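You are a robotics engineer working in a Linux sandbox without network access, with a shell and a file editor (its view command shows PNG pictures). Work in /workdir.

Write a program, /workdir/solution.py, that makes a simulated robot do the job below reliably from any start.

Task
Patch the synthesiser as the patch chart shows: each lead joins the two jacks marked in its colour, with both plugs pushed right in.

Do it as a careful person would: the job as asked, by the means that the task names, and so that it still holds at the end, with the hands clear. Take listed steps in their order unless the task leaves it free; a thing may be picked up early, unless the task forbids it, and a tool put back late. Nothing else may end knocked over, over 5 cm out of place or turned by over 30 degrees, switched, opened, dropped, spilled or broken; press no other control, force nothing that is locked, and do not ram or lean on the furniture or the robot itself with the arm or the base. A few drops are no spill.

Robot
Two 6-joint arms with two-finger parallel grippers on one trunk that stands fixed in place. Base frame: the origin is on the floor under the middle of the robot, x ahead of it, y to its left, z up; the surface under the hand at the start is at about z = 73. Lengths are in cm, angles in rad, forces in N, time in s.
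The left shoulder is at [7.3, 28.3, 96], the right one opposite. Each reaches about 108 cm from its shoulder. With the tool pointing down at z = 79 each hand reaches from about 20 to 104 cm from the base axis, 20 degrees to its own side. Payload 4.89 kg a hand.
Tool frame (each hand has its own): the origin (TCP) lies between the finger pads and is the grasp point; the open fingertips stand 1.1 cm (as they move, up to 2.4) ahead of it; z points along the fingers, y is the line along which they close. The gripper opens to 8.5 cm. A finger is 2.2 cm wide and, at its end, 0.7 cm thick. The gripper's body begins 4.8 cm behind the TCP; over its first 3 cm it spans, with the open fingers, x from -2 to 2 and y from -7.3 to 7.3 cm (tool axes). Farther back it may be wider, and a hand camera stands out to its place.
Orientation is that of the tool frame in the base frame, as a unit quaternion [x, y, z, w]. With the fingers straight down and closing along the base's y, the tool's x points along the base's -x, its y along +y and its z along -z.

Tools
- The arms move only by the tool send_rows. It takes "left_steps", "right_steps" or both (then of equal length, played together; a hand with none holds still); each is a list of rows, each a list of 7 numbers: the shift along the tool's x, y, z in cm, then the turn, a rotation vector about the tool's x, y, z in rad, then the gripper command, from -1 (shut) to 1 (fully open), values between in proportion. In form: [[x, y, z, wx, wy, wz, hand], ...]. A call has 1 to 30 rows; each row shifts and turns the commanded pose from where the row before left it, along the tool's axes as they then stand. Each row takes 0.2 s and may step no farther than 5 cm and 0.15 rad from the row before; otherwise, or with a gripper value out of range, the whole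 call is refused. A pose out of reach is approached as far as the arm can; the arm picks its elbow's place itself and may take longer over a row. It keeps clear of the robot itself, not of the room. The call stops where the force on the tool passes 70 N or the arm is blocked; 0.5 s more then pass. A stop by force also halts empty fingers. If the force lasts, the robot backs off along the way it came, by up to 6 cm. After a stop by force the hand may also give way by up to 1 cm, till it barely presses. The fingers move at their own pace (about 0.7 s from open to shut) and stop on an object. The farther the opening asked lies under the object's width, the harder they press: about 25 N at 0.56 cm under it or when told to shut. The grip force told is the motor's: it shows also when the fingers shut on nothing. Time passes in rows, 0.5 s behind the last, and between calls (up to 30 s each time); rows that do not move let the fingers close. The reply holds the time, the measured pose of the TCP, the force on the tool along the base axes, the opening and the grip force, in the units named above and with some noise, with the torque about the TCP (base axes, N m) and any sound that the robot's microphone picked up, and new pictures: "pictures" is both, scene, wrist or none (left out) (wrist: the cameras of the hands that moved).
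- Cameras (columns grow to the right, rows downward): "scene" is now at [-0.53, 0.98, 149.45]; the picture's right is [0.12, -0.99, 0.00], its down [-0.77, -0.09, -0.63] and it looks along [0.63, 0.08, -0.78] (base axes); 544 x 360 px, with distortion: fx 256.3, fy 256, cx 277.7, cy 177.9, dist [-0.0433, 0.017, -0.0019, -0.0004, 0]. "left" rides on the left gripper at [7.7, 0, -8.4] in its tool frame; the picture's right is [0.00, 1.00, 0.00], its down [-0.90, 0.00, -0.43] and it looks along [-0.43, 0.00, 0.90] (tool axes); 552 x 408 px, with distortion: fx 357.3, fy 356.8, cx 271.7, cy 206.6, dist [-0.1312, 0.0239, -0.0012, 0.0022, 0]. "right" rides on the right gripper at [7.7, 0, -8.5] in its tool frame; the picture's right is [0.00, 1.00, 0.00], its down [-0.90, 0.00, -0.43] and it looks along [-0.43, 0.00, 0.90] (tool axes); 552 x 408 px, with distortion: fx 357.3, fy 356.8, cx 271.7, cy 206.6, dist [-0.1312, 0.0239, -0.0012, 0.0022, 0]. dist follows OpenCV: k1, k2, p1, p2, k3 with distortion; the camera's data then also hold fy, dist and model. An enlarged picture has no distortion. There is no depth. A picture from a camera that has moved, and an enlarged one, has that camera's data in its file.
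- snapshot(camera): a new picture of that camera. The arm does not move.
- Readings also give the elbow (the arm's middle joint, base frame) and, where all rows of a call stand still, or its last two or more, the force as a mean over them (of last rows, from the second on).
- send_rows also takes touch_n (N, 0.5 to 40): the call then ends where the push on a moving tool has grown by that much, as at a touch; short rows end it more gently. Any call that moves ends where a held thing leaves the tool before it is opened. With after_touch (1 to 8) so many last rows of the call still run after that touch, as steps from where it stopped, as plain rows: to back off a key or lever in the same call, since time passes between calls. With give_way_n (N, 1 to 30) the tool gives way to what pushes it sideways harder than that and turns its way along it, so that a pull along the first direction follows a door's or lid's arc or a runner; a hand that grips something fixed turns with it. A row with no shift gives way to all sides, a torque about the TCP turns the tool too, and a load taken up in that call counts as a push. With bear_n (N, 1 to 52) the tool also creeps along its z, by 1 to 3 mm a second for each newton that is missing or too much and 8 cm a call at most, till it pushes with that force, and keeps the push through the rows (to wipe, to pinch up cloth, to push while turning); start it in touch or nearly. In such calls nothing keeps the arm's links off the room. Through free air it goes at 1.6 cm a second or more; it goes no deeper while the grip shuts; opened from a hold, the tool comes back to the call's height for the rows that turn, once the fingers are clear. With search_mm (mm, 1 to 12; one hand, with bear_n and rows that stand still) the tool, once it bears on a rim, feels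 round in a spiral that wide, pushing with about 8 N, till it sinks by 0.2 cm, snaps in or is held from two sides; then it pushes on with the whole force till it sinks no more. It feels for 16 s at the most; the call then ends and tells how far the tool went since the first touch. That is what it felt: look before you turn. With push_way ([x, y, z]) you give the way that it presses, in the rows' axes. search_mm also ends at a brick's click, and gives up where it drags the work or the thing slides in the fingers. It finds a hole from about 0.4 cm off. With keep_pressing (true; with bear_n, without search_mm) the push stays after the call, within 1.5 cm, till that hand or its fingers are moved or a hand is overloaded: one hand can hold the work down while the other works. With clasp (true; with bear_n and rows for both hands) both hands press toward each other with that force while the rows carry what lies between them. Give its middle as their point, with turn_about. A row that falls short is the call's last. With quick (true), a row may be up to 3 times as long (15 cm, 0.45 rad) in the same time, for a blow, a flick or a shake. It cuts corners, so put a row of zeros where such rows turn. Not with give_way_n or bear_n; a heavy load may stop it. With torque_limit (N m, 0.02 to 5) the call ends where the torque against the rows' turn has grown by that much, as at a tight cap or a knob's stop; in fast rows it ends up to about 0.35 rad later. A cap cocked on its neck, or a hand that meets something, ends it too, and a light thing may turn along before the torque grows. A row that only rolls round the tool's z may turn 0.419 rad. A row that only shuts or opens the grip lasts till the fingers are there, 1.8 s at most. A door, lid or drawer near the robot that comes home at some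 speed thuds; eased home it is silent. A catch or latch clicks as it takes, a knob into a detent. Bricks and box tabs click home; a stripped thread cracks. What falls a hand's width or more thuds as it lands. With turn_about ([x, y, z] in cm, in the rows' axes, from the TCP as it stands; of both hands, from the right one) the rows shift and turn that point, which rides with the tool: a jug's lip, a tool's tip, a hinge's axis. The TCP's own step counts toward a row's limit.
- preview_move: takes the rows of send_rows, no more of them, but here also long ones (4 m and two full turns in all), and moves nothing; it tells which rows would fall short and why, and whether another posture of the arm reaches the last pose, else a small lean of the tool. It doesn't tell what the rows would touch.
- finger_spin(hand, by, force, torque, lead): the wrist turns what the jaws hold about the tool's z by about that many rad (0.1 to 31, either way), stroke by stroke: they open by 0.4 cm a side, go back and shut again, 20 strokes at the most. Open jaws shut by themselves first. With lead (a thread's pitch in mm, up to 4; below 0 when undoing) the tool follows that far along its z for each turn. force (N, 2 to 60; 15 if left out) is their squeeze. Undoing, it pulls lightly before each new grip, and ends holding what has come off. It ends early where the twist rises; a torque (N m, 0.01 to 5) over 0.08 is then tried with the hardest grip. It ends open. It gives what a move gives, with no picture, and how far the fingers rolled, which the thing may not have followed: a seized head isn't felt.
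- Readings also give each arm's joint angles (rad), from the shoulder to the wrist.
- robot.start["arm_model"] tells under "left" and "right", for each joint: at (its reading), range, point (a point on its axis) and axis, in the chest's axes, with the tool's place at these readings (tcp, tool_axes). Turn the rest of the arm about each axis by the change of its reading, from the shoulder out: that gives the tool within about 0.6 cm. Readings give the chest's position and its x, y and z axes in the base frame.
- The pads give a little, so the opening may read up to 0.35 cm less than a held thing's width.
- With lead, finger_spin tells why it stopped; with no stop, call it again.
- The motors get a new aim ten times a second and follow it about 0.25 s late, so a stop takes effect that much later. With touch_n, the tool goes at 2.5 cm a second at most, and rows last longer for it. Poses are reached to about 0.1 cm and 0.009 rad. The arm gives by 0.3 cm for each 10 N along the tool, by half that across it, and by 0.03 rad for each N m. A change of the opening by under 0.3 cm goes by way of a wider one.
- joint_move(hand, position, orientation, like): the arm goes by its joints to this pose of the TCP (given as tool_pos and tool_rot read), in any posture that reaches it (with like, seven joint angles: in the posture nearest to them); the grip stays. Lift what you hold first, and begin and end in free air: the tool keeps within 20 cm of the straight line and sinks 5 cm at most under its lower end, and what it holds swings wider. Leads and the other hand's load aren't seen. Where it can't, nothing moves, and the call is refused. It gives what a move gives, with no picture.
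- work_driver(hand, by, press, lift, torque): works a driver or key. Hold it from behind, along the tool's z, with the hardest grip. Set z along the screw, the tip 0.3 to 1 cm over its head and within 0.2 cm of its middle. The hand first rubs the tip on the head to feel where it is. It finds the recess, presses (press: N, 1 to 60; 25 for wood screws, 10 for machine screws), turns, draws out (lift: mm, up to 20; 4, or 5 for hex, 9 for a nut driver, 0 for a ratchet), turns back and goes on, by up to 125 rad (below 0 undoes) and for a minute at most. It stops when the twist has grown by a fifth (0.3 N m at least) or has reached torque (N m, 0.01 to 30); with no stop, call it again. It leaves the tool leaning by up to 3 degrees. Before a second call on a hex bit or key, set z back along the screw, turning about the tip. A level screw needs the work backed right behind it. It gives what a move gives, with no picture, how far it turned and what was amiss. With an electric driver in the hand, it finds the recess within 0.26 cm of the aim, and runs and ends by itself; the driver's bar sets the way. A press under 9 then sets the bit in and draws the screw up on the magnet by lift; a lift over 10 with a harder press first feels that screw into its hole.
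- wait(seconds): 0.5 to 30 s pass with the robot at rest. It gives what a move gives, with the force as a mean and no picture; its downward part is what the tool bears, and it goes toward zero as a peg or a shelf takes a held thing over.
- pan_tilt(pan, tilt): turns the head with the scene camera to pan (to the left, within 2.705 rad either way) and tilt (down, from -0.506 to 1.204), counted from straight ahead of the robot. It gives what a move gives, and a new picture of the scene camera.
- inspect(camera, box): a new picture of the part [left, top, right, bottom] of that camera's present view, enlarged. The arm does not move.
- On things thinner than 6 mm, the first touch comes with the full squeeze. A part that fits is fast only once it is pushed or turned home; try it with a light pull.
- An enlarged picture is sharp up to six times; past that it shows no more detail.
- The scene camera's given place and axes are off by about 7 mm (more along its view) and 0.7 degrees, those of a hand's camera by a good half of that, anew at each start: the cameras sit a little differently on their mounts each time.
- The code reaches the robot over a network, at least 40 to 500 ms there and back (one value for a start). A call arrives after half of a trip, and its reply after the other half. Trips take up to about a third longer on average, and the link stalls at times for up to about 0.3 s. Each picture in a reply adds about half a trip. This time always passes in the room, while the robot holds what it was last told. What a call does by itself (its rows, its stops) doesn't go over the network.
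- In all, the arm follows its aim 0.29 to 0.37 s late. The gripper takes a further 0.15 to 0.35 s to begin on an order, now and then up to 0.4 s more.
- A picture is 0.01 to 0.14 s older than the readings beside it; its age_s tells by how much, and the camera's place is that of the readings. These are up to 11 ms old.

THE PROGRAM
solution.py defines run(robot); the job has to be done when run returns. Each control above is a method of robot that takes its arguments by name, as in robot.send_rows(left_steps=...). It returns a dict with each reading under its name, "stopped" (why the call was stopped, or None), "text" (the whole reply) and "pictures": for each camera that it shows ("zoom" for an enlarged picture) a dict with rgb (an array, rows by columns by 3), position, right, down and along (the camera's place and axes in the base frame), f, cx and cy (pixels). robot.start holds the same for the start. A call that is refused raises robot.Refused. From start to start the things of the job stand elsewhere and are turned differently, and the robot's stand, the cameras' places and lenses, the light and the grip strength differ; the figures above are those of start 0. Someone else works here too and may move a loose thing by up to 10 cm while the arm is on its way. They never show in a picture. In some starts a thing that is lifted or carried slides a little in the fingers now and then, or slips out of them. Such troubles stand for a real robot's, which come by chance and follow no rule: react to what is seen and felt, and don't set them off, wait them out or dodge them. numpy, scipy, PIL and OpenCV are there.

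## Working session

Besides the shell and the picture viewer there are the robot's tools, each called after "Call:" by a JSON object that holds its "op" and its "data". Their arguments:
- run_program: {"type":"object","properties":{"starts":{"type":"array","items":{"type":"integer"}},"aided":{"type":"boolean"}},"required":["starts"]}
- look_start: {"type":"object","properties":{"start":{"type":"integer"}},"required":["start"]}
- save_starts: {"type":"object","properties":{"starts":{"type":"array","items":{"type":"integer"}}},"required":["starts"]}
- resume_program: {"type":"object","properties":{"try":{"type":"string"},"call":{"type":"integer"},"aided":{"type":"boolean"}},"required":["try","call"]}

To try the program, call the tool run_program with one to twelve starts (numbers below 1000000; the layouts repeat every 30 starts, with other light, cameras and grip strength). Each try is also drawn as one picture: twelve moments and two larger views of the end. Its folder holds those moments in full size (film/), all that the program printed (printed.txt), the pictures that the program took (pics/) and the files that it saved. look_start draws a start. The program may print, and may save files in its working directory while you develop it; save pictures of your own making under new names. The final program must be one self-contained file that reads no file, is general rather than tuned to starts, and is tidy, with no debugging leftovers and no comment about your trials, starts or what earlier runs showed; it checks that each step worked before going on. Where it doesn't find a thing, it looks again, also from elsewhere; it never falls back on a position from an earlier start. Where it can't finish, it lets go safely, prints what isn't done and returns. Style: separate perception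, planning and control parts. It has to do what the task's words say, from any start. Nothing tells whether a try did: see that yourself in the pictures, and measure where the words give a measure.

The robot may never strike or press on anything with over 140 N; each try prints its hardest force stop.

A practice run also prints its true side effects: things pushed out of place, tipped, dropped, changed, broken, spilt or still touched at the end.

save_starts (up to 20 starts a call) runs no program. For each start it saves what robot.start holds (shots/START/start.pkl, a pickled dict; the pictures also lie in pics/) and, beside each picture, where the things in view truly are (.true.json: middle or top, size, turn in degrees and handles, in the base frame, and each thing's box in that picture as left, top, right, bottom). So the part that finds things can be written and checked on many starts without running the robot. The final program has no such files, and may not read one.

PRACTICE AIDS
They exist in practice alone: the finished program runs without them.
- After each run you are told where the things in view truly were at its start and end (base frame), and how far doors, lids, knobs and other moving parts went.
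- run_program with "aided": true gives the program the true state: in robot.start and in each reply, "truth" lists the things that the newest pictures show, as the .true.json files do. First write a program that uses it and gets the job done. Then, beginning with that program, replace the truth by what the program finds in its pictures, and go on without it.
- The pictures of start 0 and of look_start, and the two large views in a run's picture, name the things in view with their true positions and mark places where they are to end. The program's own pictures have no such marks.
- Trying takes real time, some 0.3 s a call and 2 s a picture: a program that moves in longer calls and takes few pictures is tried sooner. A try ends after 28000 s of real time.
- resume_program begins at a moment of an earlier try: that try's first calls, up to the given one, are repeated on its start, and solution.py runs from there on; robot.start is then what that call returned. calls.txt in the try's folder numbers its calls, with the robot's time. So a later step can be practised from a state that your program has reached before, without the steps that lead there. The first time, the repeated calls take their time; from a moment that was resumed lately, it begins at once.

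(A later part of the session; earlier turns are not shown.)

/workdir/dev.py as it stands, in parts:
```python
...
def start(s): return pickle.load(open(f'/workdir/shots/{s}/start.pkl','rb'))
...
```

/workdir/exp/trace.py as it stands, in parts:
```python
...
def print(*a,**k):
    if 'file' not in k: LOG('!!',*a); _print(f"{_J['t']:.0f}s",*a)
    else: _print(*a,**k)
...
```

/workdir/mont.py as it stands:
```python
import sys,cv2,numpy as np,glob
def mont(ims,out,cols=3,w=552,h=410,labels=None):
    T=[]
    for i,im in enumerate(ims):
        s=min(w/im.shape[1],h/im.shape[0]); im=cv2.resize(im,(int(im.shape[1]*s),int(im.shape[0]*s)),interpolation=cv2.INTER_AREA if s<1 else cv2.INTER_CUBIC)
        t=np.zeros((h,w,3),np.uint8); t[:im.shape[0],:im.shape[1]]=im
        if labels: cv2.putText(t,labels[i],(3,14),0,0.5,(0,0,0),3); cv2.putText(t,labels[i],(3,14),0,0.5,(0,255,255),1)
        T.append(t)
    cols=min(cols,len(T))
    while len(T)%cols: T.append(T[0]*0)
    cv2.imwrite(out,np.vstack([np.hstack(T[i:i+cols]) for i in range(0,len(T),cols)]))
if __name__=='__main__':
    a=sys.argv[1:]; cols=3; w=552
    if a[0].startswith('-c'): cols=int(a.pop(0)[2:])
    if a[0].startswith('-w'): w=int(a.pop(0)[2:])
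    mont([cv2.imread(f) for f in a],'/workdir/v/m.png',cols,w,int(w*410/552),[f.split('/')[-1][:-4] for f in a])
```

```bash
cd /workdir && cat src/d_plug.py src/b_view.py
```

```text
# ======================================================================================
# Perception: plugs and cables
# ======================================================================================

def plug_cover(along, aside, slant, softness):
    """How much of a plug's coloured part lies on a line of sight that passes its axis at this
    place and distance. Slant is the cotangent of the angle between the line and the axis."""
    def inside(depth):
        return 0.5 + 0.5 * np.tanh(depth / softness)

    bulge = slant * np.sqrt(np.maximum(BARREL_RADIUS ** 2 - aside ** 2, 0.0) + 1e-3)
    barrel = inside(BARREL_RADIUS - aside) * inside(bulge - along) * inside(along + BARREL_LENGTH + bulge)
    radius = np.interp(-along, [BARREL_LENGTH, PLUG_LENGTH, PLUG_LENGTH + 0.1], [*SLEEVE_RADII, CABLE_RADIUS])
    return np.maximum(barrel, inside(radius - aside) * inside(-along - BARREL_LENGTH / 2))


def spot_plugs(view, colour, plane, half_size, turns):
    """Plugs that seem to lie in a plane, best first, each with its score. Turns (degrees, from
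    the plane's first axis) are the ways in which the pin may point."""
    step = 0.16
    area, window = grid(*half_size, step), grid(2.7, 2.7, step)
    plan = np.multiply(*view.resample(view.likeness[colour], plane.at(area)))
    plan = cv2.copyMakeBorder(plan, *[len(window) // 2] * 4, cv2.BORDER_CONSTANT)
    best, best_turn = np.zeros(area.shape[:2], np.float32), np.zeros(area.shape[:2])
    for degrees in turns:
        along, aside, _ = np.moveaxis(window @ turned(UP, degrees), -1, 0)
        along, aside = along - BARREL_LENGTH / 2, np.abs(aside)
        region = ((aside < 1.1) & (along < 1.0) & (along > -PLUG_LENGTH - 0.2)).astype(np.float32)
        cover = plug_cover(along, aside, 0.0, 0.15).astype(np.float32) * region
        scores = (2 * cv2.matchTemplate(plan, cover, cv2.TM_CCORR)
                  / (cv2.matchTemplate(plan ** 2, region, cv2.TM_CCORR) + np.sum(cover ** 2)))
        best_turn[scores > best] = degrees
        best = np.maximum(best, scores)
    found = []
    while len(found) < 4 and best.max() > 0.86:
        spot = np.unravel_index(np.argmax(best), best.shape)
        axis = plane.axes @ turned(UP, best_turn[spot])[:, 0]
        found.append((best[spot], Plug(plane.at(area[spot]) + axis * BARREL_LENGTH / 2, axis)))
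        best[np.linalg.norm(area - area[spot], axis=-1) < 3.0] = 0.0
    return found


class Outline:
    """The lines of sight around a plug in one view, with how much of its colour each shows.
    Where it is held, dark parts of the picture may be fingers in front of it and tell nothing."""

    def __init__(self, view, colour, plug, softness, held):
        scale, length = view.pixels_per_cm(plug.middle), PLUG_LENGTH + (0.6 if held else -0.1)
        ends = view.pixel([plug.along(0.7), plug.along(-length)])
        margin, stride = (BARREL_RADIUS + 0.2 + 3 * softness) * scale, max(int(softness * scale * 0.8), 1)
        low = np.clip(ends.min(0) - margin, 0, view.size).astype(int)
        high = np.clip(ends.max(0) + margin, 0, view.size).astype(int)
        columns, rows = np.mgrid[low[0]:high[0]:stride, low[1]:high[1]:stride].reshape(2, -1)
        self.eye, self.rays = view.camera.origin, view.ray(np.column_stack([columns, rows]))
        self.rays /= np.linalg.norm(self.rays, axis=1, keepdims=True)
        self.softness = max(softness, 1.2 / scale)
        along, aside, _ = self._passes(plug)
        usable = (along > -length) & (along < 0.7 + softness) & (aside < margin / scale)
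        usable &= view.coloured(but=colour)[rows, columns] < 0.4
        seen = blur(view.likeness[colour], max(0.8 * softness * scale, 0.3))[rows, columns]
        if held and usable.any():
            shade = view.rgb[rows, columns].mean(1)
            usable &= (shade > 0.7 * np.percentile(shade[usable], 97)) | (seen > 0.6)
        self.rays, self.seen = self.rays[usable], seen[usable]

    def _passes(self, plug):
        normal, offset = np.cross(plug.axis, self.rays), self.eye - plug.shoulder
        cosine, sine = self.rays @ plug.axis, np.linalg.norm(normal, axis=1)
        along = (offset @ plug.axis - cosine * (self.rays @ offset)) / sine ** 2
        return along, np.abs(normal @ offset) / sine, np.abs(cosine) / sine

    def cover(self, plug):
        return plug_cover(*self._passes(plug), self.softness)

    def agreement(self, plug):
        cover = self.cover(plug)
        return 2 * cover @ self.seen / (cover @ cover + self.seen @ self.seen + 1.0)


def fit_plug(views, colour, guess, shift_spread, tilt_spread, axes=np.eye(3), held=False):
    """The plug near a guess that fits its outline in all views, and how well (up to 1) it fits
    each. The spreads (in cm; as slopes) tell how good the guess is along the three axes."""
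    sideways = np.linalg.svd(guess.axis[None])[2][1:]

    def plug_at(x):
        axis = unit(guess.axis + x[3:] @ sideways)
        return Plug(guess.middle + x[:3] + axis * BARREL_LENGTH / 2, axis)

    def misses(x):
        plug = plug_at(x)
        return np.concatenate([(outline.cover(plug) - outline.seen) / 0.3 for outline in outlines]
                              + [3 * x[:3] @ axes / shift_spread, 3 * (plug.axis - guess.axis) @ axes / tilt_spread])

    x = np.zeros(5)
    for softness in (0.3, 0.12, 0.05):
        outlines = [Outline(view, colour, plug_at(x), softness, held) for view in views]
        x = least_squares(misses, x, loss=robust_but_for_last(6), x_scale=[1, 1, 1, 0.5, 0.5], max_nfev=15,
                          xtol=1e-3).x
    return (plug_at(x), *(outline.agreement(plug_at(x)) for outline in outlines))


def robust_but_for_last(count):
    """A loss for least_squares that forgives outliers, but not in the last residuals."""
    def loss(squares):
        values = np.array([2 * (np.sqrt(1 + squares) - 1), (1 + squares) ** -0.5, -0.5 * (1 + squares) ** -1.5])
        values[:, -count:] = squares[-count:], np.ones(count), np.zeros(count)
        return values
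    return loss


def lying_plugs(view, colour, middle, half_size, chart):
    """The plugs of a colour that lie level around a point, at about its height."""
    found = []
    for _, guess in spot_plugs(view, colour, Frame(middle, np.eye(3)), half_size, range(0, 360, 10)):
        plug, agreement = fit_plug([view], colour, guess, [1.0, 1.0, 0.05], [0.3, 0.3, 0.03])
        if agreement > 0.95 and not on_chart(view, plug.middle, chart):
            found.append(plug)
    return found


def resting_plug(view, colour, seen):
    """A lying plug again, in a close view; None if it has gone."""
    for _, guess in spot_plugs(view, colour, Frame(seen.middle, np.eye(3)), (3.0, 3.0), range(0, 360, 10))[:1]:
        plug, agreement = fit_plug([view], colour, guess, [1.0, 1.0, 0.05], [0.3, 0.3, 0.03])
        if agreement > 0.85:
            return plug
    return None


def held_plug(own, side, colour, guess, pose):
    """The plug between the pads, from the hand's own view and one from the side; None if it isn't."""
    plug, in_own, in_side = fit_plug([own, side], colour, guess, [1.0, 0.3, 1.0], [0.3, 0.02, 0.3], pose.axes, True)
    return plug if in_own > 0.9 and in_side > 0.6 else None


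def plug_height(view, colour, hole, held):
    """How far above the panel the shoulder of the plug in a jack is; None if none is seen there."""
    plug, agreement = fit_plug([view], colour, standing(hole, 0.2), [0.02, 0.02, 1.0], 0.03, held=held)
    return plug.shoulder[2] - hole[2] if agreement > 0.8 else None


def on_chart(view, point, chart):
    """Whether the chart's sheet is what the view shows on the way to this point."""
    eye, point = chart.local(view.camera.origin), chart.local(point)
    crossing = eye + (point - eye) * eye[2] / (eye[2] - point[2])
    return point[2] < 0 and np.all((crossing[:2] > CHART_SHEET[0, :2] + 1.5) & (crossing[:2] < CHART_SHEET[1, :2]))


def hanging_plug(view, colour, near, reach):
    """The plug that hangs pin down within reach of a point, its distance judged by its size."""
    sight = near - view.camera.origin
    ahead = unit(sight)
    aside = unit(np.cross(UP, ahead))
    axes = np.column_stack([np.cross(aside, ahead), aside, ahead])      # the first points down
    found = []
    for ratio in np.exp(np.linspace(-0.3, 0.3, 5) * min(reach / 10, 1.0)):
        plane = Frame(view.camera.origin + ratio * sight, axes)
        found += spot_plugs(view, colour, plane, (reach + 2.0, reach + 2.0), range(-50, 51, 10))
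    return max(found, key=lambda spot: spot[0])[1] if found else None


def crossing_point(first_eye, first_point, second_eye, second_point):
    """Where the second line of sight passes nearest to the first."""
    ways = np.column_stack([first_eye - first_point, second_point - second_eye])
    return second_eye + ways[:, 1] * np.linalg.lstsq(ways, first_eye - second_eye, rcond=None)[0][1]


def entries_under(view, colour, synth):
    """Points (in the panel's frame) where a lead goes out of sight at the synthesiser. There are
    none if it keeps away from it, or is seen unbroken from end to end."""
    area = grid(55.0, 45.0, 0.15, CABLE_RADIUS - CASE_HEIGHT)
    lead = np.multiply(*view.resample(view.likeness[colour], synth.at(area))) > 0.4
    corners = np.array([[u * CASE_HALF[0], v * CASE_HALF[1], z] for u in (-1, 1) for v in (-1, 1)
                        for z in (-CASE_HEIGHT, 0.0)])
    shadow = synth.local(view.on_level(view.pixel(synth.at(corners)), TABLE_Z + CABLE_RADIUS))
    outside = np.ones(lead.shape, np.uint8)
    cv2.fillConvexPoly(outside, cv2.convexHull(np.round((shadow - area[0, 0])[:, :2] / 0.15).astype(np.int32)), 0)
    lead &= outside > 0
    touching = lead & (cv2.distanceTransform(outside, cv2.DIST_L2, 5) * 0.15 < 0.55)
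    _, pieces = cv2.connectedComponents(cv2.dilate(lead.astype(np.uint8), np.ones((5, 5), np.uint8)))
    for piece in np.unique(pieces[touching]):
        if 2 * cv2.minEnclosingCircle(area[lead & (pieces == piece), :2].astype(np.float32))[1] > CABLE_LENGTH + 3.0:
            return area[:0, 0]
    return area[touching] if touching.sum() >= 3 else area[:0, 0]
# ======================================================================================
# Perception: pictures
# ======================================================================================

# Range of hue (degrees) and saturation of each colour, once the table is made grey.
COLOURS = {"red": (-10, 8, 0.62), "yellow": (44, 68, 0.66), "green": (115, 150, 0.46),
           "blue": (211, 234, 0.56), "purple": (256, 285, 0.46)}


class View:
    """A picture with its camera. The mount error is a shift and a turn in the camera's axes;
    white is the table's colour as this camera shows it."""

    def __init__(self, picture, mount_error=np.zeros(6), white=np.full(3, 150.0)):
        self.picture, self.white = picture, white
        self.rgb = picture.get("rgb")
        u, _, vt = np.linalg.svd(np.column_stack([picture["right"], picture["down"], picture["along"]]))
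        given = Frame(picture["position"], u @ vt)
        self.camera = Frame(given.at(mount_error[:3]),
                            given.axes @ Rotation.from_rotvec(mount_error[3:]).as_matrix())
        self.focal = np.array([picture["f"], picture.get("fy", picture["f"])], float)
        self.centre = np.array([picture["cx"], picture["cy"]], float)
        self.distortion = np.array(picture.get("dist", np.zeros(5)), float)
        self.size = np.array(self.rgb.shape[1::-1])

    def _distort(self, flat):
        k1, k2, p1, p2, k3 = self.distortion
        x, y = flat[..., 0], flat[..., 1]
        r2 = np.minimum(x * x + y * y, 2.0)
        radial = 1 + r2 * (k1 + r2 * (k2 + r2 * k3))
        return np.stack([x * radial + 2 * p1 * x * y + p2 * (r2 + 2 * x * x),
                         y * radial + p1 * (r2 + 2 * y * y) + 2 * p2 * x * y], -1)

    def pixel(self, points):
        local = self.camera.local(points)
        return self._distort(local[..., :2] / np.maximum(local[..., 2:], 1e-3)) * self.focal + self.centre

    def ray(self, pixels):
        """Rays through pixels, scaled to unit depth."""
        seen = (np.asarray(pixels, float) - self.centre) / self.focal
        flat = seen.copy()
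        for _ in range(12):
            flat += seen - self._distort(flat)
        return np.concatenate([flat, np.ones_like(flat[..., :1])], -1) @ self.camera.axes.T

    def on_level(self, pixels, z):
        rays = self.ray(pixels)
        return self.camera.origin + rays * (z - self.camera.origin[2]) / rays[..., 2:]

    def shows(self, pixels, margin=1.0):
        return np.all((pixels >= margin) & (pixels <= self.size - 1 - margin), -1)

    def pixels_per_cm(self, point):
        return self.focal[0] / self.camera.local(point)[2]

    def box_around(self, points, margin=0.0, smallest=90):
        """The part of the picture that holds these points, for an enlarged picture."""
        pixels = self.pixel(points).reshape(-1, 2)
        half = np.maximum(np.ptp(pixels, axis=0) / 2 + margin, smallest / 2 * self.size / self.size[0])
        half = np.minimum(half, self.size / 2)
        middle = np.clip((pixels.min(0) + pixels.max(0)) / 2, half, self.size - half)
        return [int(round(edge)) for edge in (*(middle - half), *(middle + half))]

    def brightness(self):
        return np.log(self.rgb.astype(np.float32).mean(2) + 12.0)

    def likeness(self):
        """For each lead's colour, how much of each pixel has it, from 0 to 1."""
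        hue, saturation, value = cv2.split(cv2.cvtColor((self.rgb / self.white).astype(np.float32), cv2.COLOR_RGB2HSV))
        saturation *= value / (value + 0.08)
        maps = {}
        for colour, (lowest, highest, full) in COLOURS.items():
            outside = np.abs((hue - (lowest + highest) / 2 + 180) % 360 - 180) - (highest - lowest) / 2
            maps[colour] = np.clip(1 - outside / 6, 0, 1) * np.clip(saturation / full, 0, 1)
        return maps

    def coloured(self, but=None):
        """How much of each pixel has the colour of any lead, but for one."""
        return np.max([likeness for colour, likeness in self.likeness.items() if colour != but], 0)

    def resample(self, image, points):
        """The image's values at these points in space, and whether each is in the picture."""
        pixels = self.pixel(points).astype(np.float32)
        return sample(image, pixels), self.shows(pixels)


def sample(image, pixels):
    pixels = np.clip(pixels, -1e4, 1e4).astype(np.float32)
    return cv2.remap(image, pixels[..., 0], pixels[..., 1], cv2.INTER_LINEAR, borderMode=cv2.BORDER_REPLICATE)


def shifted(image, shift):
    """The image's values so many columns and rows farther on."""
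    return cv2.warpAffine(image, np.float32([[1, 0, -shift[0]], [0, 1, -shift[1]]]), image.shape[::-1])


def blur(image, sigma):
    return cv2.GaussianBlur(image, (0, 0), sigma)


def grid(half_width, half_depth, step, z=0.0):
    """Points of a level rectangle: columns run along the first axis, rows along the second."""
    columns, rows = (np.arange(-round(half / step), round(half / step) + 1) * step
                     for half in (half_width, half_depth))
    u, v = np.meshgrid(columns, rows)
    return np.stack([u, v, np.full_like(u, z)], -1)


def peak(scores):
    """Column, row (between the samples) and height of the highest score."""
    row, column = np.unravel_index(np.argmax(scores), scores.shape)

    def refined(line, i):
        if not 0 < i < len(line) - 1:
            return float(i)
        return i + 0.5 * (line[i - 1] - line[i + 1]) / min(line[i - 1] + line[i + 1] - 2 * line[i], -1e-9)

    return np.array([refined(scores[row], column), refined(scores[:, column], row)]), scores[row, column]
```

```bash
cd /workdir && sed -n 20,100p runs/020_start1/trace.txt | cut -c1-260
```

```text
[ 15   24.0] fit lying_plugs 1 red [52.46 23.3  73.48] [-1.    0.02 -0.  ] moved [ 0.01 -0.03  0.  ] ag 0.994 err [ 0.06 -0.02 -0.02] tilt 90.0/90
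[ 15   24.0] fit lying_plugs 1 red [87.27 22.6  73.48] [ 1.   -0.02  0.  ] moved [-0.41 -0.04 -0.  ] ag 0.992 err [-0.13 -0.07 -0.02] tilt 90.1/90
[ 15   24.0] grasp red left None 0.0 [-25.74  -1.8   -2.53] z [ 0.  0. -1.] 2.4 -1.94
[ 16   29.0]    pick_up 9 L [53.97, 23.27, 80.62] F[0.0, -0.2, -0.1] g2.39 R [54.21, -23.65, 105.51] F[0.4, -0.5, 0.0] g2.35 
[ 17   29.0]    refine_grasp inspect {'camera': 'left', 'box': [187, 118, 358, 290]}
[ 17   29.0] fit resting_plug 1 red [52.43 23.38 73.45] [-1.    0.02 -0.  ] moved [ 0.14  0.08 -0.03] ag 0.990 err [ 0.03  0.06 -0.05] tilt 89.8/90
[ 18   31.6]    pick_up 3 L [53.55, 23.34, 76.79] F[0.4, 0.1, -0.9] g2.39 
[ 19   33.9]    pick_up 6 L [53.71, 23.46, 75.39] F[0.5, -0.4, 1.1] g2.39 
[ 20   35.9]    pick_up 1 L [53.7, 23.46, 75.42] F[-0.8, 1.0, 4.4] g0.96 
[ 20   35.9] > lift_off red
[ 21   37.4]    lift_off 2 L [53.66, 23.34, 78.13] F[0.7, -0.4, 0.1] g0.96 
[ 22   44.5]    lift_off 30 L [51.53, 24.35, 93.0] F[0.3, 0.9, 0.1] g0.96 
[ 23   51.4]    lift_off 29 L [49.45, 25.24, 107.26] F[-0.2, 0.2, -0.4] g0.96 
[ 23   51.4] > take_loose_plug red right
[ 24   55.0]    take_loose_plug 13 L [45.43, 26.43, 117.78] F[0.3, 0.0, -0.5] g0.96 
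[ 25   58.7]    find_loose_plug 13 R [40.33, 16.29, 95.62] F[0.7, 0.0, 0.1] g5.96 
[ 26   58.7]    find_loose_plug snapshot {'camera': 'right'}
[ 27   58.7]    watch_till_still inspect {'camera': 'right', 'box': [196, 189, 312, 305]}
[ 27   58.7] fit watch_till_still 1 red [53.7  21.05 89.31] [ 0.09  0.04 -1.  ] moved [ 0.34  0.14 -0.04] ag 0.999 err [ 0.2   0.1  -0.09] tilt 5.7/1
[ 28   62.1]    watch_till_still wait {'seconds': 0.7}
[ 29   62.1]    watch_till_still inspect {'camera': 'right', 'box': [199, 192, 309, 302]}
[ 29   62.1] fit watch_till_still 1 red [53.7  21.06 89.3 ] [ 0.06  0.03 -1.  ] moved [ 0.04  0.02 -0.01] ag 0.999 err [ 0.23  0.12 -0.11] tilt 3.9/1
[ 30   64.8]    take_loose_plug 4 R [49.28, 15.44, 92.25] F[1.1, -0.7, 0.7] g5.96 
[ 31   64.8]    watch_till_still inspect {'camera': 'right', 'box': [192, 202, 348, 358]}
[ 31   64.8] fit watch_till_still 1 red [53.59 21.21 89.29] [ 0.05  0.06 -1.  ] moved [-0.41 -0.53  0.08] ag 0.998 err [ 0.14  0.25 -0.11] tilt 4.3/1
[ 31   64.8] fit take_loose_plug 2 red [53.38 20.94 89.35] [ 0.02  0.02 -1.  ] moved [ 0.   -0.    0.03] ag 0.998 0.997 err [-0.04  0.02 -0.05] tilt 1.6/1
[ 32   68.0]    take_loose_plug 4 R [52.52, 19.94, 92.48] F[1.3, -0.8, 0.8] g5.96 
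[ 33   69.3]    settle 1 R [52.45, 19.82, 92.36] F[-0.1, -0.2, -0.4] g5.96 
[ 34   70.5]    settle 1 R [52.57, 19.81, 92.36] F[-0.3, 0.2, 0.2] g5.96 
[ 35   71.8]    settle 1 R [52.53, 19.7, 92.48] F[0.3, -0.2, -0.6] g5.96 
[ 36   73.9]    take_loose_plug 1 R [52.53, 19.71, 92.47] F[0.2, 0.4, -0.2] g0.97 
[ 36   73.9] < take_loose_plug in hand d [0.09 0.14 0.09] ang [0.1  0.39] spot off [ 1.59 -0.38  0.72]
[ 36   73.9] > let_hang left
[ 37   77.9]    let_hang 15 L [46.99, 25.33, 100.66] F[0.0, -0.2, -0.1] g0.96 R [46.85, 15.58, 115.11] F[0.4, 0.3, 0.1] g0.97 
[ 38   79.8]    let_hang 1 L [46.98, 25.32, 100.66] F[0.1, 0.4, -0.2] g5.98 
[ 39   81.3]    let_hang 2 L [41.8, 29.64, 100.39] F[-0.2, 0.9, 0.4] g5.98 
[ 39   81.3] > take_loose_plug red left
[ 40   83.2]    find_loose_plug 7 L [39.73, 24.13, 96.13] F[0.5, -0.7, -0.1] g5.98 
[ 40   83.2]      TEXT head pan, tilt: [-0.246, 0.888]
[ 41   83.2]    find_loose_plug snapshot {'camera': 'left'}
[ 42   83.2]    watch_till_still inspect {'camera': 'left', 'box': [211, 166, 349, 304]}
[ 42   83.2] fit watch_till_still 1 red [49.45 22.05 89.6 ] [-0.08 -0.11 -0.99] moved [0.06 0.01 0.07] ag 1.000 err [ 0.24 -0.02 -0.11] tilt 8.0/10
[ 43   86.7]    watch_till_still wait {'seconds': 0.7}
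[ 44   86.7]    watch_till_still inspect {'camera': 'left', 'box': [214, 171, 347, 304]}
[ 44   86.7] fit watch_till_still 1 red [49.39 22.07 89.61] [-0.11 -0.11 -0.99] moved [-0.02  0.01  0.01] ag 0.999 err [ 0.21 -0.02 -0.1 ] tilt 8.9/10
[ 45   88.8]    take_loose_plug 4 L [39.72, 24.13, 96.11] F[0.5, -0.2, -0.2] g5.98 
[ 45   88.8]      TEXT head pan, tilt: [-0.246, 0.888]
[ 45   88.8] !! red lead: the left hand fell short of its goal
[ 46   90.3]    attempt wait {'seconds': 0.5}
[ 46   90.3] > take_loose_plug red left
[ 47   91.5]    find_loose_plug 4 L [39.72, 24.13, 96.11] F[0.3, -0.4, -0.3] g5.98 
[ 47   91.5]      TEXT head pan, tilt: [-0.246, 0.888]
[ 48   91.5]    find_loose_plug snapshot {'camera': 'left'}
[ 49   91.5]    watch_till_still inspect {'camera': 'left', 'box': [211, 167, 349, 305]}
[ 49   91.5] fit watch_till_still 1 red [49.43 22.06 89.6 ] [-0.1  -0.11 -0.99] moved [0.06 0.01 0.07] ag 1.000 err [ 0.24 -0.02 -0.11] tilt 8.4/10
[ 50   94.9]    watch_till_still wait {'seconds': 0.7}
[ 51   94.9]    watch_till_still inspect {'camera': 'left', 'box': [214, 171, 347, 304]}
[ 51   94.9] fit watch_till_still 1 red [49.39 22.07 89.61] [-0.12 -0.11 -0.99] moved [-0.01  0.    0.01] ag 0.999 err [ 0.22 -0.02 -0.1 ] tilt 9.0/10
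[ 52   97.1]    take_loose_plug 4 L [39.72, 24.13, 96.11] F[0.3, 0.9, 0.7] g5.98 
[ 52   97.1]      TEXT head pan, tilt: [-0.246, 0.888]
[ 52   97.1] !! red lead: the left hand fell short of its goal
[ 53   98.5]    attempt wait {'seconds': 0.5}
[ 53   98.5] > take_loose_plug red left
[ 54   99.8]    find_loose_plug 4 L [39.72, 24.13, 96.11] F[0.7, 0.4, -0.6] g5.98 
[ 54   99.8]      TEXT head pan, tilt: [-0.246, 0.888]
[ 55   99.8]    find_loose_plug snapshot {'camera': 'left'}
[ 56   99.8]    watch_till_still inspect {'camera': 'left', 'box': [211, 167, 349, 305]}
[ 56   99.8] fit watch_till_still 1 red [49.42 22.06 89.61] [-0.1  -0.11 -0.99] moved [0.06 0.01 0.07] ag 1.000 err [ 0.23 -0.02 -0.1 ] tilt 8.6/10
[ 57  103.3]    watch_till_still wait {'seconds': 0.7}
[ 58  103.3]    watch_till_still inspect {'camera': 'left', 'box': [214, 171, 347, 304]}
[ 58  103.3] fit watch_till_still 1 red [49.39 22.06 89.61] [-0.11 -0.11 -0.99] moved [-0.01  0.    0.  ] ag 0.999 err [ 0.22 -0.02 -0.1 ] tilt 9.0/10
[ 59  105.5]    take_loose_plug 4 L [39.72, 24.13, 96.11] F[0.2, -0.4, 0.1] g5.98 
[ 59  105.5]      TEXT head pan, tilt: [-0.246, 0.888]
[ 59  105.5] !! red lead: the left hand fell short of its goal
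[ 60  106.9]    attempt wait {'seconds': 0.5}
[ 60  106.9] > put_down red
[ 61  108.8]    lower_lead 7 L [45.0, 20.71, 101.34] F[0.6, 0.7, -0.7] g5.98 R [47.19, 15.49, 114.91] F[0.2, -0.1, -0.2] g0.97 
[ 61  108.8]      TEXT head pan, tilt: [-0.246, 0.888]
[ 61  108.8] !! red lead: the left hand fell short of its goal
[ 62  110.2]    attempt wait {'seconds': 0.5}
[ 63  111.9]    let_go 1 R [47.16, 15.47, 114.84] F[-0.2, 0.6, 0.0] g1.68  heard: thud, thud
```

```bash
cd /workdir && ls runs/020_start1 && sed -n 40,46p runs/020_start1/calls.txt | cut -c1-600; sed -n 1,19p runs/020_start1/trace.txt | cut -c1-200; grep -n -B14 -m3 '!!' runs/020_start0/trace.txt | cut -c1-220
```

```text
calls.txt
film
film.png
pics
printed.txt
solution.py
trace.txt
40 83.2 s send_rows
41 83.6 s snapshot
42 84.4 s inspect
43 86.7 s wait
44 87.1 s inspect
45 88.8 s send_rows
46 90.3 s wait
[  0    0.0] > survey
[  1    2.8]    step_aside 9 L [52.33, 46.06, 112.0] F[0.4, 0.5, 0.2] g8.48 R [51.92, -46.05, 111.94] F[-0.4, -0.5, -0.4] g8.52 
[  2    2.8]    _search_from_head snapshot {'camera': 'scene'}
[  3    2.8]    _read_from_head snapshot {'camera': 'scene'}
[  4    2.8]    _read_from_head inspect {'camera': 'scene', 'box': [193, 70, 294, 133]}
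[  5    9.2]    survey 7 L [48.6, 18.61, 105.42] F[0.0, 0.1, 0.2] g8.48 R [54.71, -23.17, 105.6] F[0.2, -0.3, -0.4] g8.52 
[  6    9.2]    survey snapshot {'camera': 'left'}
[  7    9.2]    survey snapshot {'camera': 'right'}
[  8   13.8]    survey 6 L [47.82, 6.62, 96.86] F[0.1, 0.2, 0.6] g8.48 R [49.94, -13.22, 96.61] F[-0.9, -0.1, -0.1] g8.52 
[  9   13.8]    survey snapshot {'camera': 'left'}
[ 10   13.8]    survey snapshot {'camera': 'right'}
[ 11   18.3]    survey 7 L [51.43, 12.47, 91.32] F[0.1, 0.5, -0.1] g8.48 R [54.84, -18.19, 91.66] F[0.1, -0.2, -0.6] g8.52 
[ 12   18.3]    survey snapshot {'camera': 'left'}
[ 13   18.3]    survey snapshot {'camera': 'right'}
[ 13   18.3] < survey [58.45 -2.13 77.93] 6.43 chart [12.97 42.53 11.47] 5
[ 13   18.3] > pick_up red
[ 14   24.0]    stand_by 12 L [49.65, 17.97, 105.54] F[-0.6, 0.0, -0.1] g8.48 R [54.34, -23.83, 105.39] F[-0.4, -0.5, 0.6] g8.52 
[ 15   24.0]    views_of_table snapshot {'camera': 'left'}
[ 15   24.0] track True 0.03 [58.43 -2.1  77.93] 6.44
54-[ 37   72.2] > take_loose_plug red left
55-[ 38   74.5]    find_loose_plug 7 L [44.19, 37.95, 95.73] F[-0.2, -1.1, -0.3] g6.1 
56-[ 39   74.5]    find_loose_plug snapshot {'camera': 'left'}
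57-[ 40   74.5]    watch_till_still inspect {'camera': 'left', 'box': [216, 161, 354, 299]}
58-[ 40   74.5] fit watch_till_still 1 red [52.38 36.04 90.17] [ 0.32  0.52 -0.79] moved [ 0.49 -0.13 -0.13] ag 0.999 err [ 0.12 -0.04 -0.06] tilt 37.8/38
59-[ 41   76.9]    watch_till_still wait {'seconds': 0.7}
60-[ 42   76.9]    watch_till_still inspect {'camera': 'left', 'box': [208, 158, 352, 303]}
61-[ 42   76.9] fit watch_till_still 1 red [52.37 36.02 90.16] [ 0.33  0.52 -0.79] moved [ 0.65 -0.25 -0.21] ag 0.999 err [ 0.11 -0.05  0.03] tilt 37.7/38
62-[ 43   79.1]    take_loose_plug 4 L [46.68, 40.62, 92.84] F[0.5, -0.4, -0.6] g6.04 
63-[ 44   79.1]    watch_till_still inspect {'camera': 'left', 'box': [201, 200, 359, 358]}
64-[ 44   79.1] fit watch_till_still 1 red [52.82 35.46 90.08] [ 0.44  0.39 -0.81] moved [ 0.31 -0.39 -0.06] ag 0.998 err [ 0.44 -0.47 -0.03] tilt 36.0/38
65-[ 44   79.1] fit take_loose_plug 2 red [52.3  36.02 90.18] [ 0.34  0.51 -0.79] moved [ 0.01 -0.01 -0.  ] ag 0.999 0.996 err [ 0.03 -0.04  0.05] tilt 37.5/38
66-[ 45   82.3]    take_loose_plug 7 L [47.98, 37.86, 93.25] F[-0.6, -0.1, -0.4] g6.04 
67-[ 45   82.3]      TEXT head pan, tilt: [0.12, 0.888]
68:[ 45   82.3] !! red lead: the left hand fell short of its goal
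--
88-[ 58  100.0]    track snapshot {'camera': 'left'}
89-[ 58  100.0] track True 0.02 [58.66  9.45 77.98] -2.62
90-[ 59  103.0]    plug_in 6 L [57.97, 19.04, 84.51] F[0.1, 0.8, -0.4] g0.98 
91-[ 59  103.0] > measure red left OSC RAMP
92-[ 60  103.0]    track snapshot {'camera': 'left'}
93-[ 60  103.0] track True 0.06 [58.6   9.46 77.98] -2.62
94-[ 61  103.0]    measure inspect {'camera': 'left', 'box': [229, 103, 319, 346]}
95-[ 62  103.0]    measure inspect {'camera': 'right', 'box': [197, 109, 287, 197]}
96-[ 62  103.0] fit held_plug 2 red [59.21 18.79 81.38] [-0.01  0.   -1.  ] moved [-0.01  0.08 -0.01] ag 0.992 0.991 err [-0.09 -0.02 -0.02] tilt 0.5/1
97-[ 62  103.0] < measure in hand d [-0.08  0.02  0.07] ang [-0.84 -0.06] hole [0.   0.05]
98-[ 63  106.2]    enter 4 L [58.13, 19.2, 82.93] F[-0.1, -0.3, -0.2] g0.98 
99-[ 64  107.2]    settle 1 L [58.06, 18.89, 82.81] F[0.1, -0.9, 0.2] g0.98 
100-[ 65  108.3]    settle 1 L [58.05, 19.02, 82.91] F[0.3, -1.1, 0.4] g0.98 
101-[ 66  110.2]    enter 5 L [58.01, 19.01, 82.39] F[-0.3, 0.9, -0.1] g0.98 stopped in row 5 (left hand): TOUCH
102:[ 66  110.2] !! search left
--
209-[134  231.8] track True 0.07 [58.58  9.39 77.98] -2.61
210-[135  234.8]    plug_in 6 R [57.05, 1.11, 84.49] F[0.2, 0.5, -1.7] g1.0 
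211-[135  234.8] > measure green right LFO OUT
212-[136  234.8]    track snapshot {'camera': 'right'}
213-[136  234.8] track True 0.07 [58.51  9.39 77.98] -2.61
214-[137  234.8]    measure inspect {'camera': 'right', 'box': [230, 113, 320, 352]}
215-[138  234.8]    measure inspect {'camera': 'left', 'box': [261, 102, 351, 190]}
216-[138  234.8] fit held_plug 2 green [58.47  1.21 81.28] [-0.02 -0.03 -1.  ] moved [ 0.12 -0.04 -0.1 ] ag 0.984 0.968 err [-0.01 -0.06 -0.02] tilt 2.0/1
217-[138  234.8] < measure in hand d [ 0.1  -0.09  0.13] ang [-1.31 -1.36] hole [-0.04 -0.  ]
218-[139  238.4]    enter 4 R [56.89, 1.19, 83.0] F[-0.2, -0.6, -0.1] g1.0 
219-[140  239.5]    settle 1 R [56.77, 1.17, 82.91] F[0.2, 0.7, -0.4] g1.0 
220-[141  240.5]    settle 1 R [56.9, 1.08, 82.86] F[0.4, 0.9, -0.3] g1.0 
221-[142  241.6]    settle 1 R [56.9, 1.17, 82.97] F[-0.3, -0.1, -0.2] g1.0 
222-[143  243.5]    enter 5 R [56.91, 1.13, 82.32] F[0.4, -2.3, -1.1] g1.0 stopped in row 5 (right hand): TOUCH
223:[143  243.5] !! search right
```

View /workdir/runs/020_start1/film.png

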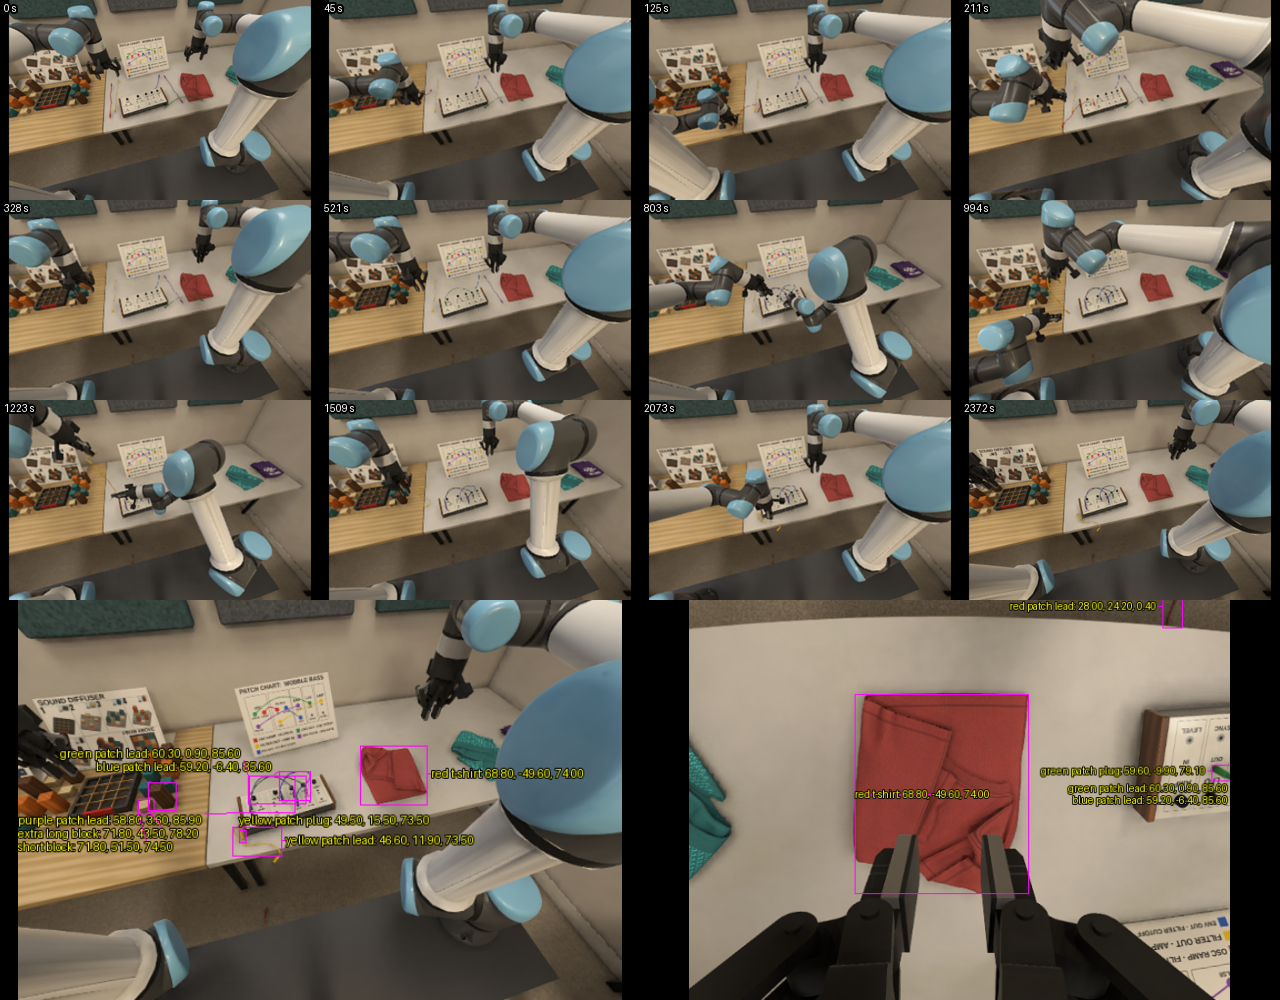

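```bash
cd /workdir && cat dev.py | head -40; python3 -c "
import pickle,pprint
s=pickle.load(open('shots/1/start.pkl','rb'))
pprint.pprint(s['arm_model'],width=200,compact=True)
for k in s:
    if k not in ('pictures','arm_model','text','truth'): print(k,s[k])
"; ls exp; for s in 0 5 9 12 20; do python3 -c "
import pickle
s=pickle.load(open('shots/$s/start.pkl','rb'))
print(s['chest position'], s['arm_model']['left'])" | cut -c1-400; done
```

```text
import glob,json,pickle,cv2,numpy as np,time,sys
for f in sorted(glob.glob('/workdir/src/*.py')): exec(compile(open(f).read(),f,'exec'))
from mont import mont
def start(s): return pickle.load(open(f'/workdir/shots/{s}/start.pkl','rb'))
def truth(s):
    T={}
    for c in ['scene','left','right']:
        for t in json.load(open(f'/workdir/shots/{s}/pics/000_{c}.true.json'))['things']: T[(t['name'],tuple(t['centre']))]=t
    return list(T.values())
def pic(f):
    p=json.load(open(f[:-4]+'.json')); p['rgb']=cv2.imread(f)[:,:,::-1].copy(); return p
np.set_printoptions(precision=2,suppress=True,linewidth=160)
def survey(s,run='013'):
    D=pickle.load(open(f'/workdir/runs/{run}_start{s}/views.pkl','rb'))
    o,h,err=pickle.load(open(f'/workdir/runs/{run}_start{s}/cal.pkl','rb')); sy=Synth(o[0],o[1],h,o[2])
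    W={h:table_colour(View(D['near',h]),sy) for h in HANDS}; W['scene']=table_colour(View(D['scene']),sy); err['scene']=np.zeros(6)
    V={k:View(p,err[c],W[c]) for k,p in D.items() for c in [k[1] if isinstance(k,tuple) else 'scene']}
    return sy,V
import re
def replay(run):
    """pictures of a traced run with callers, calibrated"""
    R=f'/workdir/runs/{run}'
    pics=[f for f in sorted(glob.glob(R+'/pics/*.png')) if '/000_' not in f]; k=0; L=[]
    for l in open(R+'/trace.txt'):
        m=re.search(r"(\w+) (snapshot|inspect) \{'camera': '(\w+)'",l) or re.search(r"(\w+) (pan_tilt)()",l)
        if m: L.append(dict(f=pics[k],by=m[1],cam=m[3] or 'scene',after=[])); k+=1
        elif L: L[-1]['after'].append(l.rstrip())
        m=re.search(r'< survey \[([^\]]*)\] (\S+)',l)
        if m: o=[float(x) for x in m[1].split()]; sy=Synth(o[0],o[1],float(m[2]))
    S=[(e['cam'],View(pic(e['f'])),None) for e in L if e['by']=='survey'][:6]
    W={c:table_colour(v,sy) for c,v,_ in S[:2]}
    sy,err,miss=adjust([(c,v,find_jacks(v,sy,1.0)) for c,v,_ in S],sy)
    st=start(int(run.split('start')[1])%30); mount={}
    for h in HANDS:
        v=View(pic(R+f'/pics/000_{h}.png')); T=Frame(st[h+'_tool_pos'],Rotation.from_quat(st[h+'_tool_rot']).as_matrix())
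        mount[h]=Frame(v.camera.local(T.origin),v.camera.axes.T@T.axes)
    def view(e): return View(pic(e['f']),err[e['cam']],W[e['cam']])
    def tool(e):
        c=View(pic(e['f'])).camera; m=mount[e['cam']]; return Frame(c.at(m.origin),c.axes@m.axes)
    return L,sy,view,tool
{'left': {'at': [0.29828, 0.14591, 0.0, 1.5872, 1.73346, 1.57062, 0.29845],
          'axis': [[0.0, 0.0, -1.0], [0.2939, 0.9558, 0.0], [0.0, 0.0, 0.0], [0.2939, 0.9558, 0.0], [-0.2939, -0.9558, 0.0], [0.9559, -0.2939, 0.0003], [-0.0002, 0.0003, 1.0]],
          'point': [[6.0, 42.0, 0.0], [1.95, 28.81, 0.0], [1.95, 28.81, 0.0], [11.7, 39.51, 42.05], [48.68, 28.15, 35.71], [44.95, 16.01, 35.71], [54.51, 13.07, 25.71]],
          'range': [[-2.96706, 2.96706], [-1.65806, 1.95477], [0.0, 0.0], [0.03491, 2.86234], [-1.15192, 4.76475], [-2.96706, 2.96706], [-3.05433, 3.05433]],
          'slides': [False, False, False, False, False, False, False],
          'tcp': [54.51, 13.06, 11.51],
          'tool_axes': [[-1.0, -0.0002, -0.0002], [-0.0002, 1.0, -0.0003], [0.0002, -0.0003, -1.0]]},
 'right': {'at': [-0.19181, 0.14661, 0.0, 1.66435, 1.81095, 1.5708, -0.19181],
           'axis': [[0.0, 0.0, 1.0], [0.1907, 0.9817, 0.0], [0.0, 0.0, 0.0], [0.1907, 0.9817, 0.0], [-0.1907, -0.9817, 0.0], [-0.9817, 0.1907, -0.0001], [0.0001, 0.0, -1.0]],
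           'point': [[6.0, -42.0, 0.0], [8.63, -28.45, 0.0], [8.63, -28.45, 0.0], [12.23, -42.5, 42.04], [49.6, -49.76, 32.73], [52.02, -37.29, 32.73], [61.84, -39.2, 22.73]],
           'range': [[-2.96706, 2.96706], [-1.65806, 1.95477], [0.0, 0.0], [0.03491, 2.86234], [-1.15192, 4.76475], [-2.96706, 2.96706], [-3.05433, 3.05433]],
           'slides': [False, False, False, False, False, False, False],
           'tcp': [61.84, -39.2, 8.52],
           'tool_axes': [[-1.0, 0.0, -0.0001], [0.0, 1.0, 0.0], [0.0001, 0.0, -1.0]]}}
stopped None
time_s 0.0
left_tool_pos [54.5, 13.08, 107.5]
left_tool_rot [0.0, 1.0, 0.0, 0.0]
left_force [0.6, -0.2, 0.2]
left_torque [-0.01, -0.01, 0.01]
left_finger_gap 8.48
left_gripper_force 0.0
left_joint angles [0.298, 0.147, 0.0, 1.587, 1.733, 1.571, 0.298]
left_elbow [11.69, 39.64, 138.03]
right_tool_pos [61.86, -39.2, 104.52]
right_tool_rot [0.0, 1.0, 0.0, 0.0]
right_force [0.5, 0.5, -0.3]
right_torque [0.01, -0.04, 0.0]
right_finger_gap 8.52
right_gripper_force 0.1
right_joint angles [-0.192, 0.147, 0.0, 1.665, 1.812, 1.571, -0.192]
right_elbow [12.3, -42.61, 137.9]
chest position [0.02, 0.01, 96.01]
chest axes [[1.0, 0.0, 0.0], [0.0, 1.0, 0.0], [0.0, 0.0, 1.0]]
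head pan, tilt [-0.246, 0.888]
go.py
search.py
settle.py
survey.py
trace.py
two.py
[0.01, -0.02, 96.01] {'at': [-0.09652, 0.02758, 0.0, 1.75109, 1.77867, 1.57045, -0.09652], 'range': [[-2.96706, 2.96706], [-1.65806, 1.95477], [0.0, 0.0], [0.03491, 2.86234], [-1.15192, 4.76475], [-2.96706, 2.96706], [-3.05433, 3.05433]], 'point': [[6.0, 42.0, 0.0], [7.33, 28.26, 0.0], [7.33, 28.26, 0.0], [7.24, 41.42, 42.48], [45.41, 45.11, 34.39], [46.64, 32.47, 34.39], [56.59, 33.43, 24.39]], '
[0.01, -0.01, 95.99] {'at': [0.07784, 0.35046, 0.0, 1.49453, 1.84499, 1.5708, 0.07784], 'range': [[-2.96706, 2.96706], [-1.65806, 1.95477], [0.0, 0.0], [0.03491, 2.86234], [-1.15192, 4.76475], [-2.96706, 2.96706], [-3.05433, 3.05433]], 'point': [[6.0, 42.0, 0.0], [4.93, 28.24, 0.0], [4.93, 28.24, 0.0], [20.5, 40.17, 39.92], [58.12, 37.23, 29.3], [57.13, 24.57, 29.3], [67.1, 23.79, 19.3]], 'axis': 
[-0.0, 0.01, 96.0] {'at': [0.17349, 0.24784, 0.0, 1.50465, 1.75249, 1.5708, 0.17383], 'range': [[-2.96706, 2.96706], [-1.65806, 1.95477], [0.0, 0.0], [0.03491, 2.86234], [-1.15192, 4.76475], [-2.96706, 2.96706], [-3.05433, 3.05433]], 'point': [[6.0, 42.0, 0.0], [3.62, 28.41, 0.0], [3.62, 28.41, 0.0], [16.15, 39.51, 41.2], [54.12, 32.85, 34.12], [51.93, 20.35, 34.12], [61.78, 18.62, 24.12]], 'axis'
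[-0.0, -0.01, 96.0] {'at': [0.36966, 0.2693, 0.0, 1.64864, 1.91777, 1.57062, 0.37001], 'range': [[-2.96706, 2.96706], [-1.65806, 1.95477], [0.0, 0.0], [0.03491, 2.86234], [-1.15192, 4.76475], [-2.96706, 2.96706], [-3.05433, 3.05433]], 'point': [[6.0, 42.0, 0.0], [1.01, 29.13, 0.0], [1.01, 29.13, 0.0], [16.29, 37.26, 40.97], [50.66, 23.94, 27.64], [46.07, 12.1, 27.64], [55.4, 8.49, 17.63]], 'axis':
[-0.0, 0.01, 96.01] {'at': [0.16912, 0.19391, 0.0, 1.50727, 1.701, 1.5708, 0.16947], 'range': [[-2.96706, 2.96706], [-1.65806, 1.95477], [0.0, 0.0], [0.03491, 2.86234], [-1.15192, 4.76475], [-2.96706, 2.96706], [-3.05433, 3.05433]], 'point': [[6.0, 42.0, 0.0], [3.68, 28.4, 0.0], [3.68, 28.4, 0.0], [13.95, 39.93, 41.7], [52.27, 33.39, 36.61], [50.13, 20.87, 36.61], [59.99, 19.19, 26.61]], 'axis': [
```

```bash
cd /workdir && grep -n '!!' runs/020_start5/trace.txt | cut -c1-120 | head -70; grep -n '!!' runs/020_start0/trace.txt
```

```text
88:[ 58   97.8] !! search left
156:[100  183.6] !! green lead: the right hand fell short of its goal
161:[102  185.9] !! green lead: the right hand fell short of its goal
166:[104  188.2] !! green lead: the right hand fell short of its goal
171:[106  191.8] !! green lead: the right hand fell short of its goal
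186:[114  207.6] !! green lead: the plug is no longer where it was seen
235:[146  273.4] !! green lead: the right hand fell short of its goal
240:[148  275.7] !! green lead: the right hand fell short of its goal
245:[150  278.0] !! green lead: the right hand fell short of its goal
250:[152  281.3] !! green lead: the right hand fell short of its goal
277:[167  310.3] !! green lead: the plug is no longer where it was seen
294:[176  326.2] !! green lead: the plug is no longer where it was seen
335:[201  386.9] !! green lead: the right hand fell short of its goal
340:[203  389.2] !! green lead: the right hand fell short of its goal
345:[205  391.4] !! green lead: the right hand fell short of its goal
350:[207  394.7] !! green lead: the right hand fell short of its goal
364:[215  409.6] !! green lead: the plug is no longer where it was seen
388:[231  431.4] !! green lead: no plug of it is in sight with room around it
412:[247  455.3] !! green lead: no plug of it is in sight with room around it
459:[276  519.1] !! purple lead: the right hand fell short of its goal
464:[278  521.3] !! purple lead: the right hand fell short of its goal
469:[280  523.6] !! purple lead: the right hand fell short of its goal
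474:[282  527.0] !! purple lead: the right hand fell short of its goal
488:[290  542.6] !! purple lead: the plug is no longer where it was seen
530:[316  602.8] !! purple lead: the right hand fell short of its goal
535:[318  605.1] !! purple lead: the right hand fell short of its goal
540:[320  607.4] !! purple lead: the right hand fell short of its goal
545:[322  610.7] !! purple lead: the right hand fell short of its goal
572:[341  659.8] !! purple lead: the hanging plug is not in sight
579:[346  666.6] !! purple lead: the hanging plug is not in sight
586:[351  673.4] !! purple lead: the hanging plug is not in sight
603:[361  698.5] !! purple lead: there is no room around the plug
629:[378  742.0] !! purple lead: the hanging plug is not in sight
636:[383  748.9] !! purple lead: the hanging plug is not in sight
643:[388  755.7] !! purple lead: the hanging plug is not in sight
676:[412  816.0] !! purple lead: the hanging plug is not in sight
683:[417  822.7] !! purple lead: the hanging plug is not in sight
690:[422  829.7] !! purple lead: the hanging plug is not in sight
725:[445  885.1] !! purple lead: the hanging plug is out of sight
731:[449  889.0] !! purple lead: the hanging plug is out of sight
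743:[457  897.9] !! purple lead: the hanging plug is out of sight
779:[481  953.4] !! purple lead: the hanging plug is out of sight
791:[489  963.4] !! purple lead: the hanging plug is out of sight
947:[596 1179.2] !! yellow lead: the right hand fell short of its goal
992:[629 1245.9] !! yellow lead: the right hand fell short of its goal
997:[631 1248.1] !! yellow lead: the right hand fell short of its goal
1002:[633 1250.4] !! yellow lead: the right hand fell short of its goal
1007:[635 1253.7] !! yellow lead: the right hand fell short of its goal
1032:[653 1278.6] !! yellow lead: no plug of it is in sight with room around it
1055:[669 1300.3] !! yellow lead: no plug of it is in sight with room around it
1078:[685 1324.1] !! yellow lead: no plug of it is in sight with room around it
1117:[709 1359.7] !! green lead: no plug of it is in sight with room around it
1140:[725 1381.9] !! green lead: no plug of it is in sight with room around it
1163:[741 1405.3] !! green lead: no plug of it is in sight with room around it
1187:[757 1429.6] !! green lead: no plug of it is in sight with room around it
1210:[773 1453.9] !! green lead: no plug of it is in sight with room around it
1233:[789 1477.7] !! green lead: no plug of it is in sight with room around it
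1281:[819 1544.3] !! purple lead: the right hand fell short of its goal
1286:[821 1546.6] !! purple lead: the right hand fell short of its goal
1291:[823 1548.8] !! purple lead: the right hand fell short of its goal
1296:[825 1552.1] !! purple lead: the right hand fell short of its goal
1341:[853 1613.6] !! purple lead: the right hand fell short of its goal
1346:[855 1615.9] !! purple lead: the right hand fell short of its goal
1351:[857 1618.2] !! purple lead: the right hand fell short of its goal
1356:[859 1621.5] !! purple lead: the right hand fell short of its goal
1392:[884 1676.6] !! purple lead: the hanging plug is out of sight
1398:[888 1680.4] !! purple lead: the hanging plug is out of sight
1404:[892 1684.2] !! purple lead: the hanging plug is out of sight
1435:[913 1738.9] !! purple lead: the hanging plug is not in sight
1442:[918 1745.6] !! purple lead: the hanging plug is not in sight
68:[ 45   82.3] !! red lead: the left hand fell short of its goal
102:[ 66  110.2] !! search left
223:[143  243.5] !! search right
301:[193  335.6] !! search right
326:[209  362.6] !! search left
338:[215  374.9] !! blue lead: the left hand fell short of its goal
343:[217  377.2] !! blue lead: the left hand fell short of its goal
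348:[219  379.5] !! blue lead: the left hand fell short of its goal
354:[221  381.7] !! blue lead: the left hand fell short of its goal
359:[223  383.9] !! blue lead: the left hand fell short of its goal
364:[225  386.1] !! blue lead: the left hand fell short of its goal
460:[285  490.8] !! search left
624:[385  644.7] !! cpu 66 t 644.7
```

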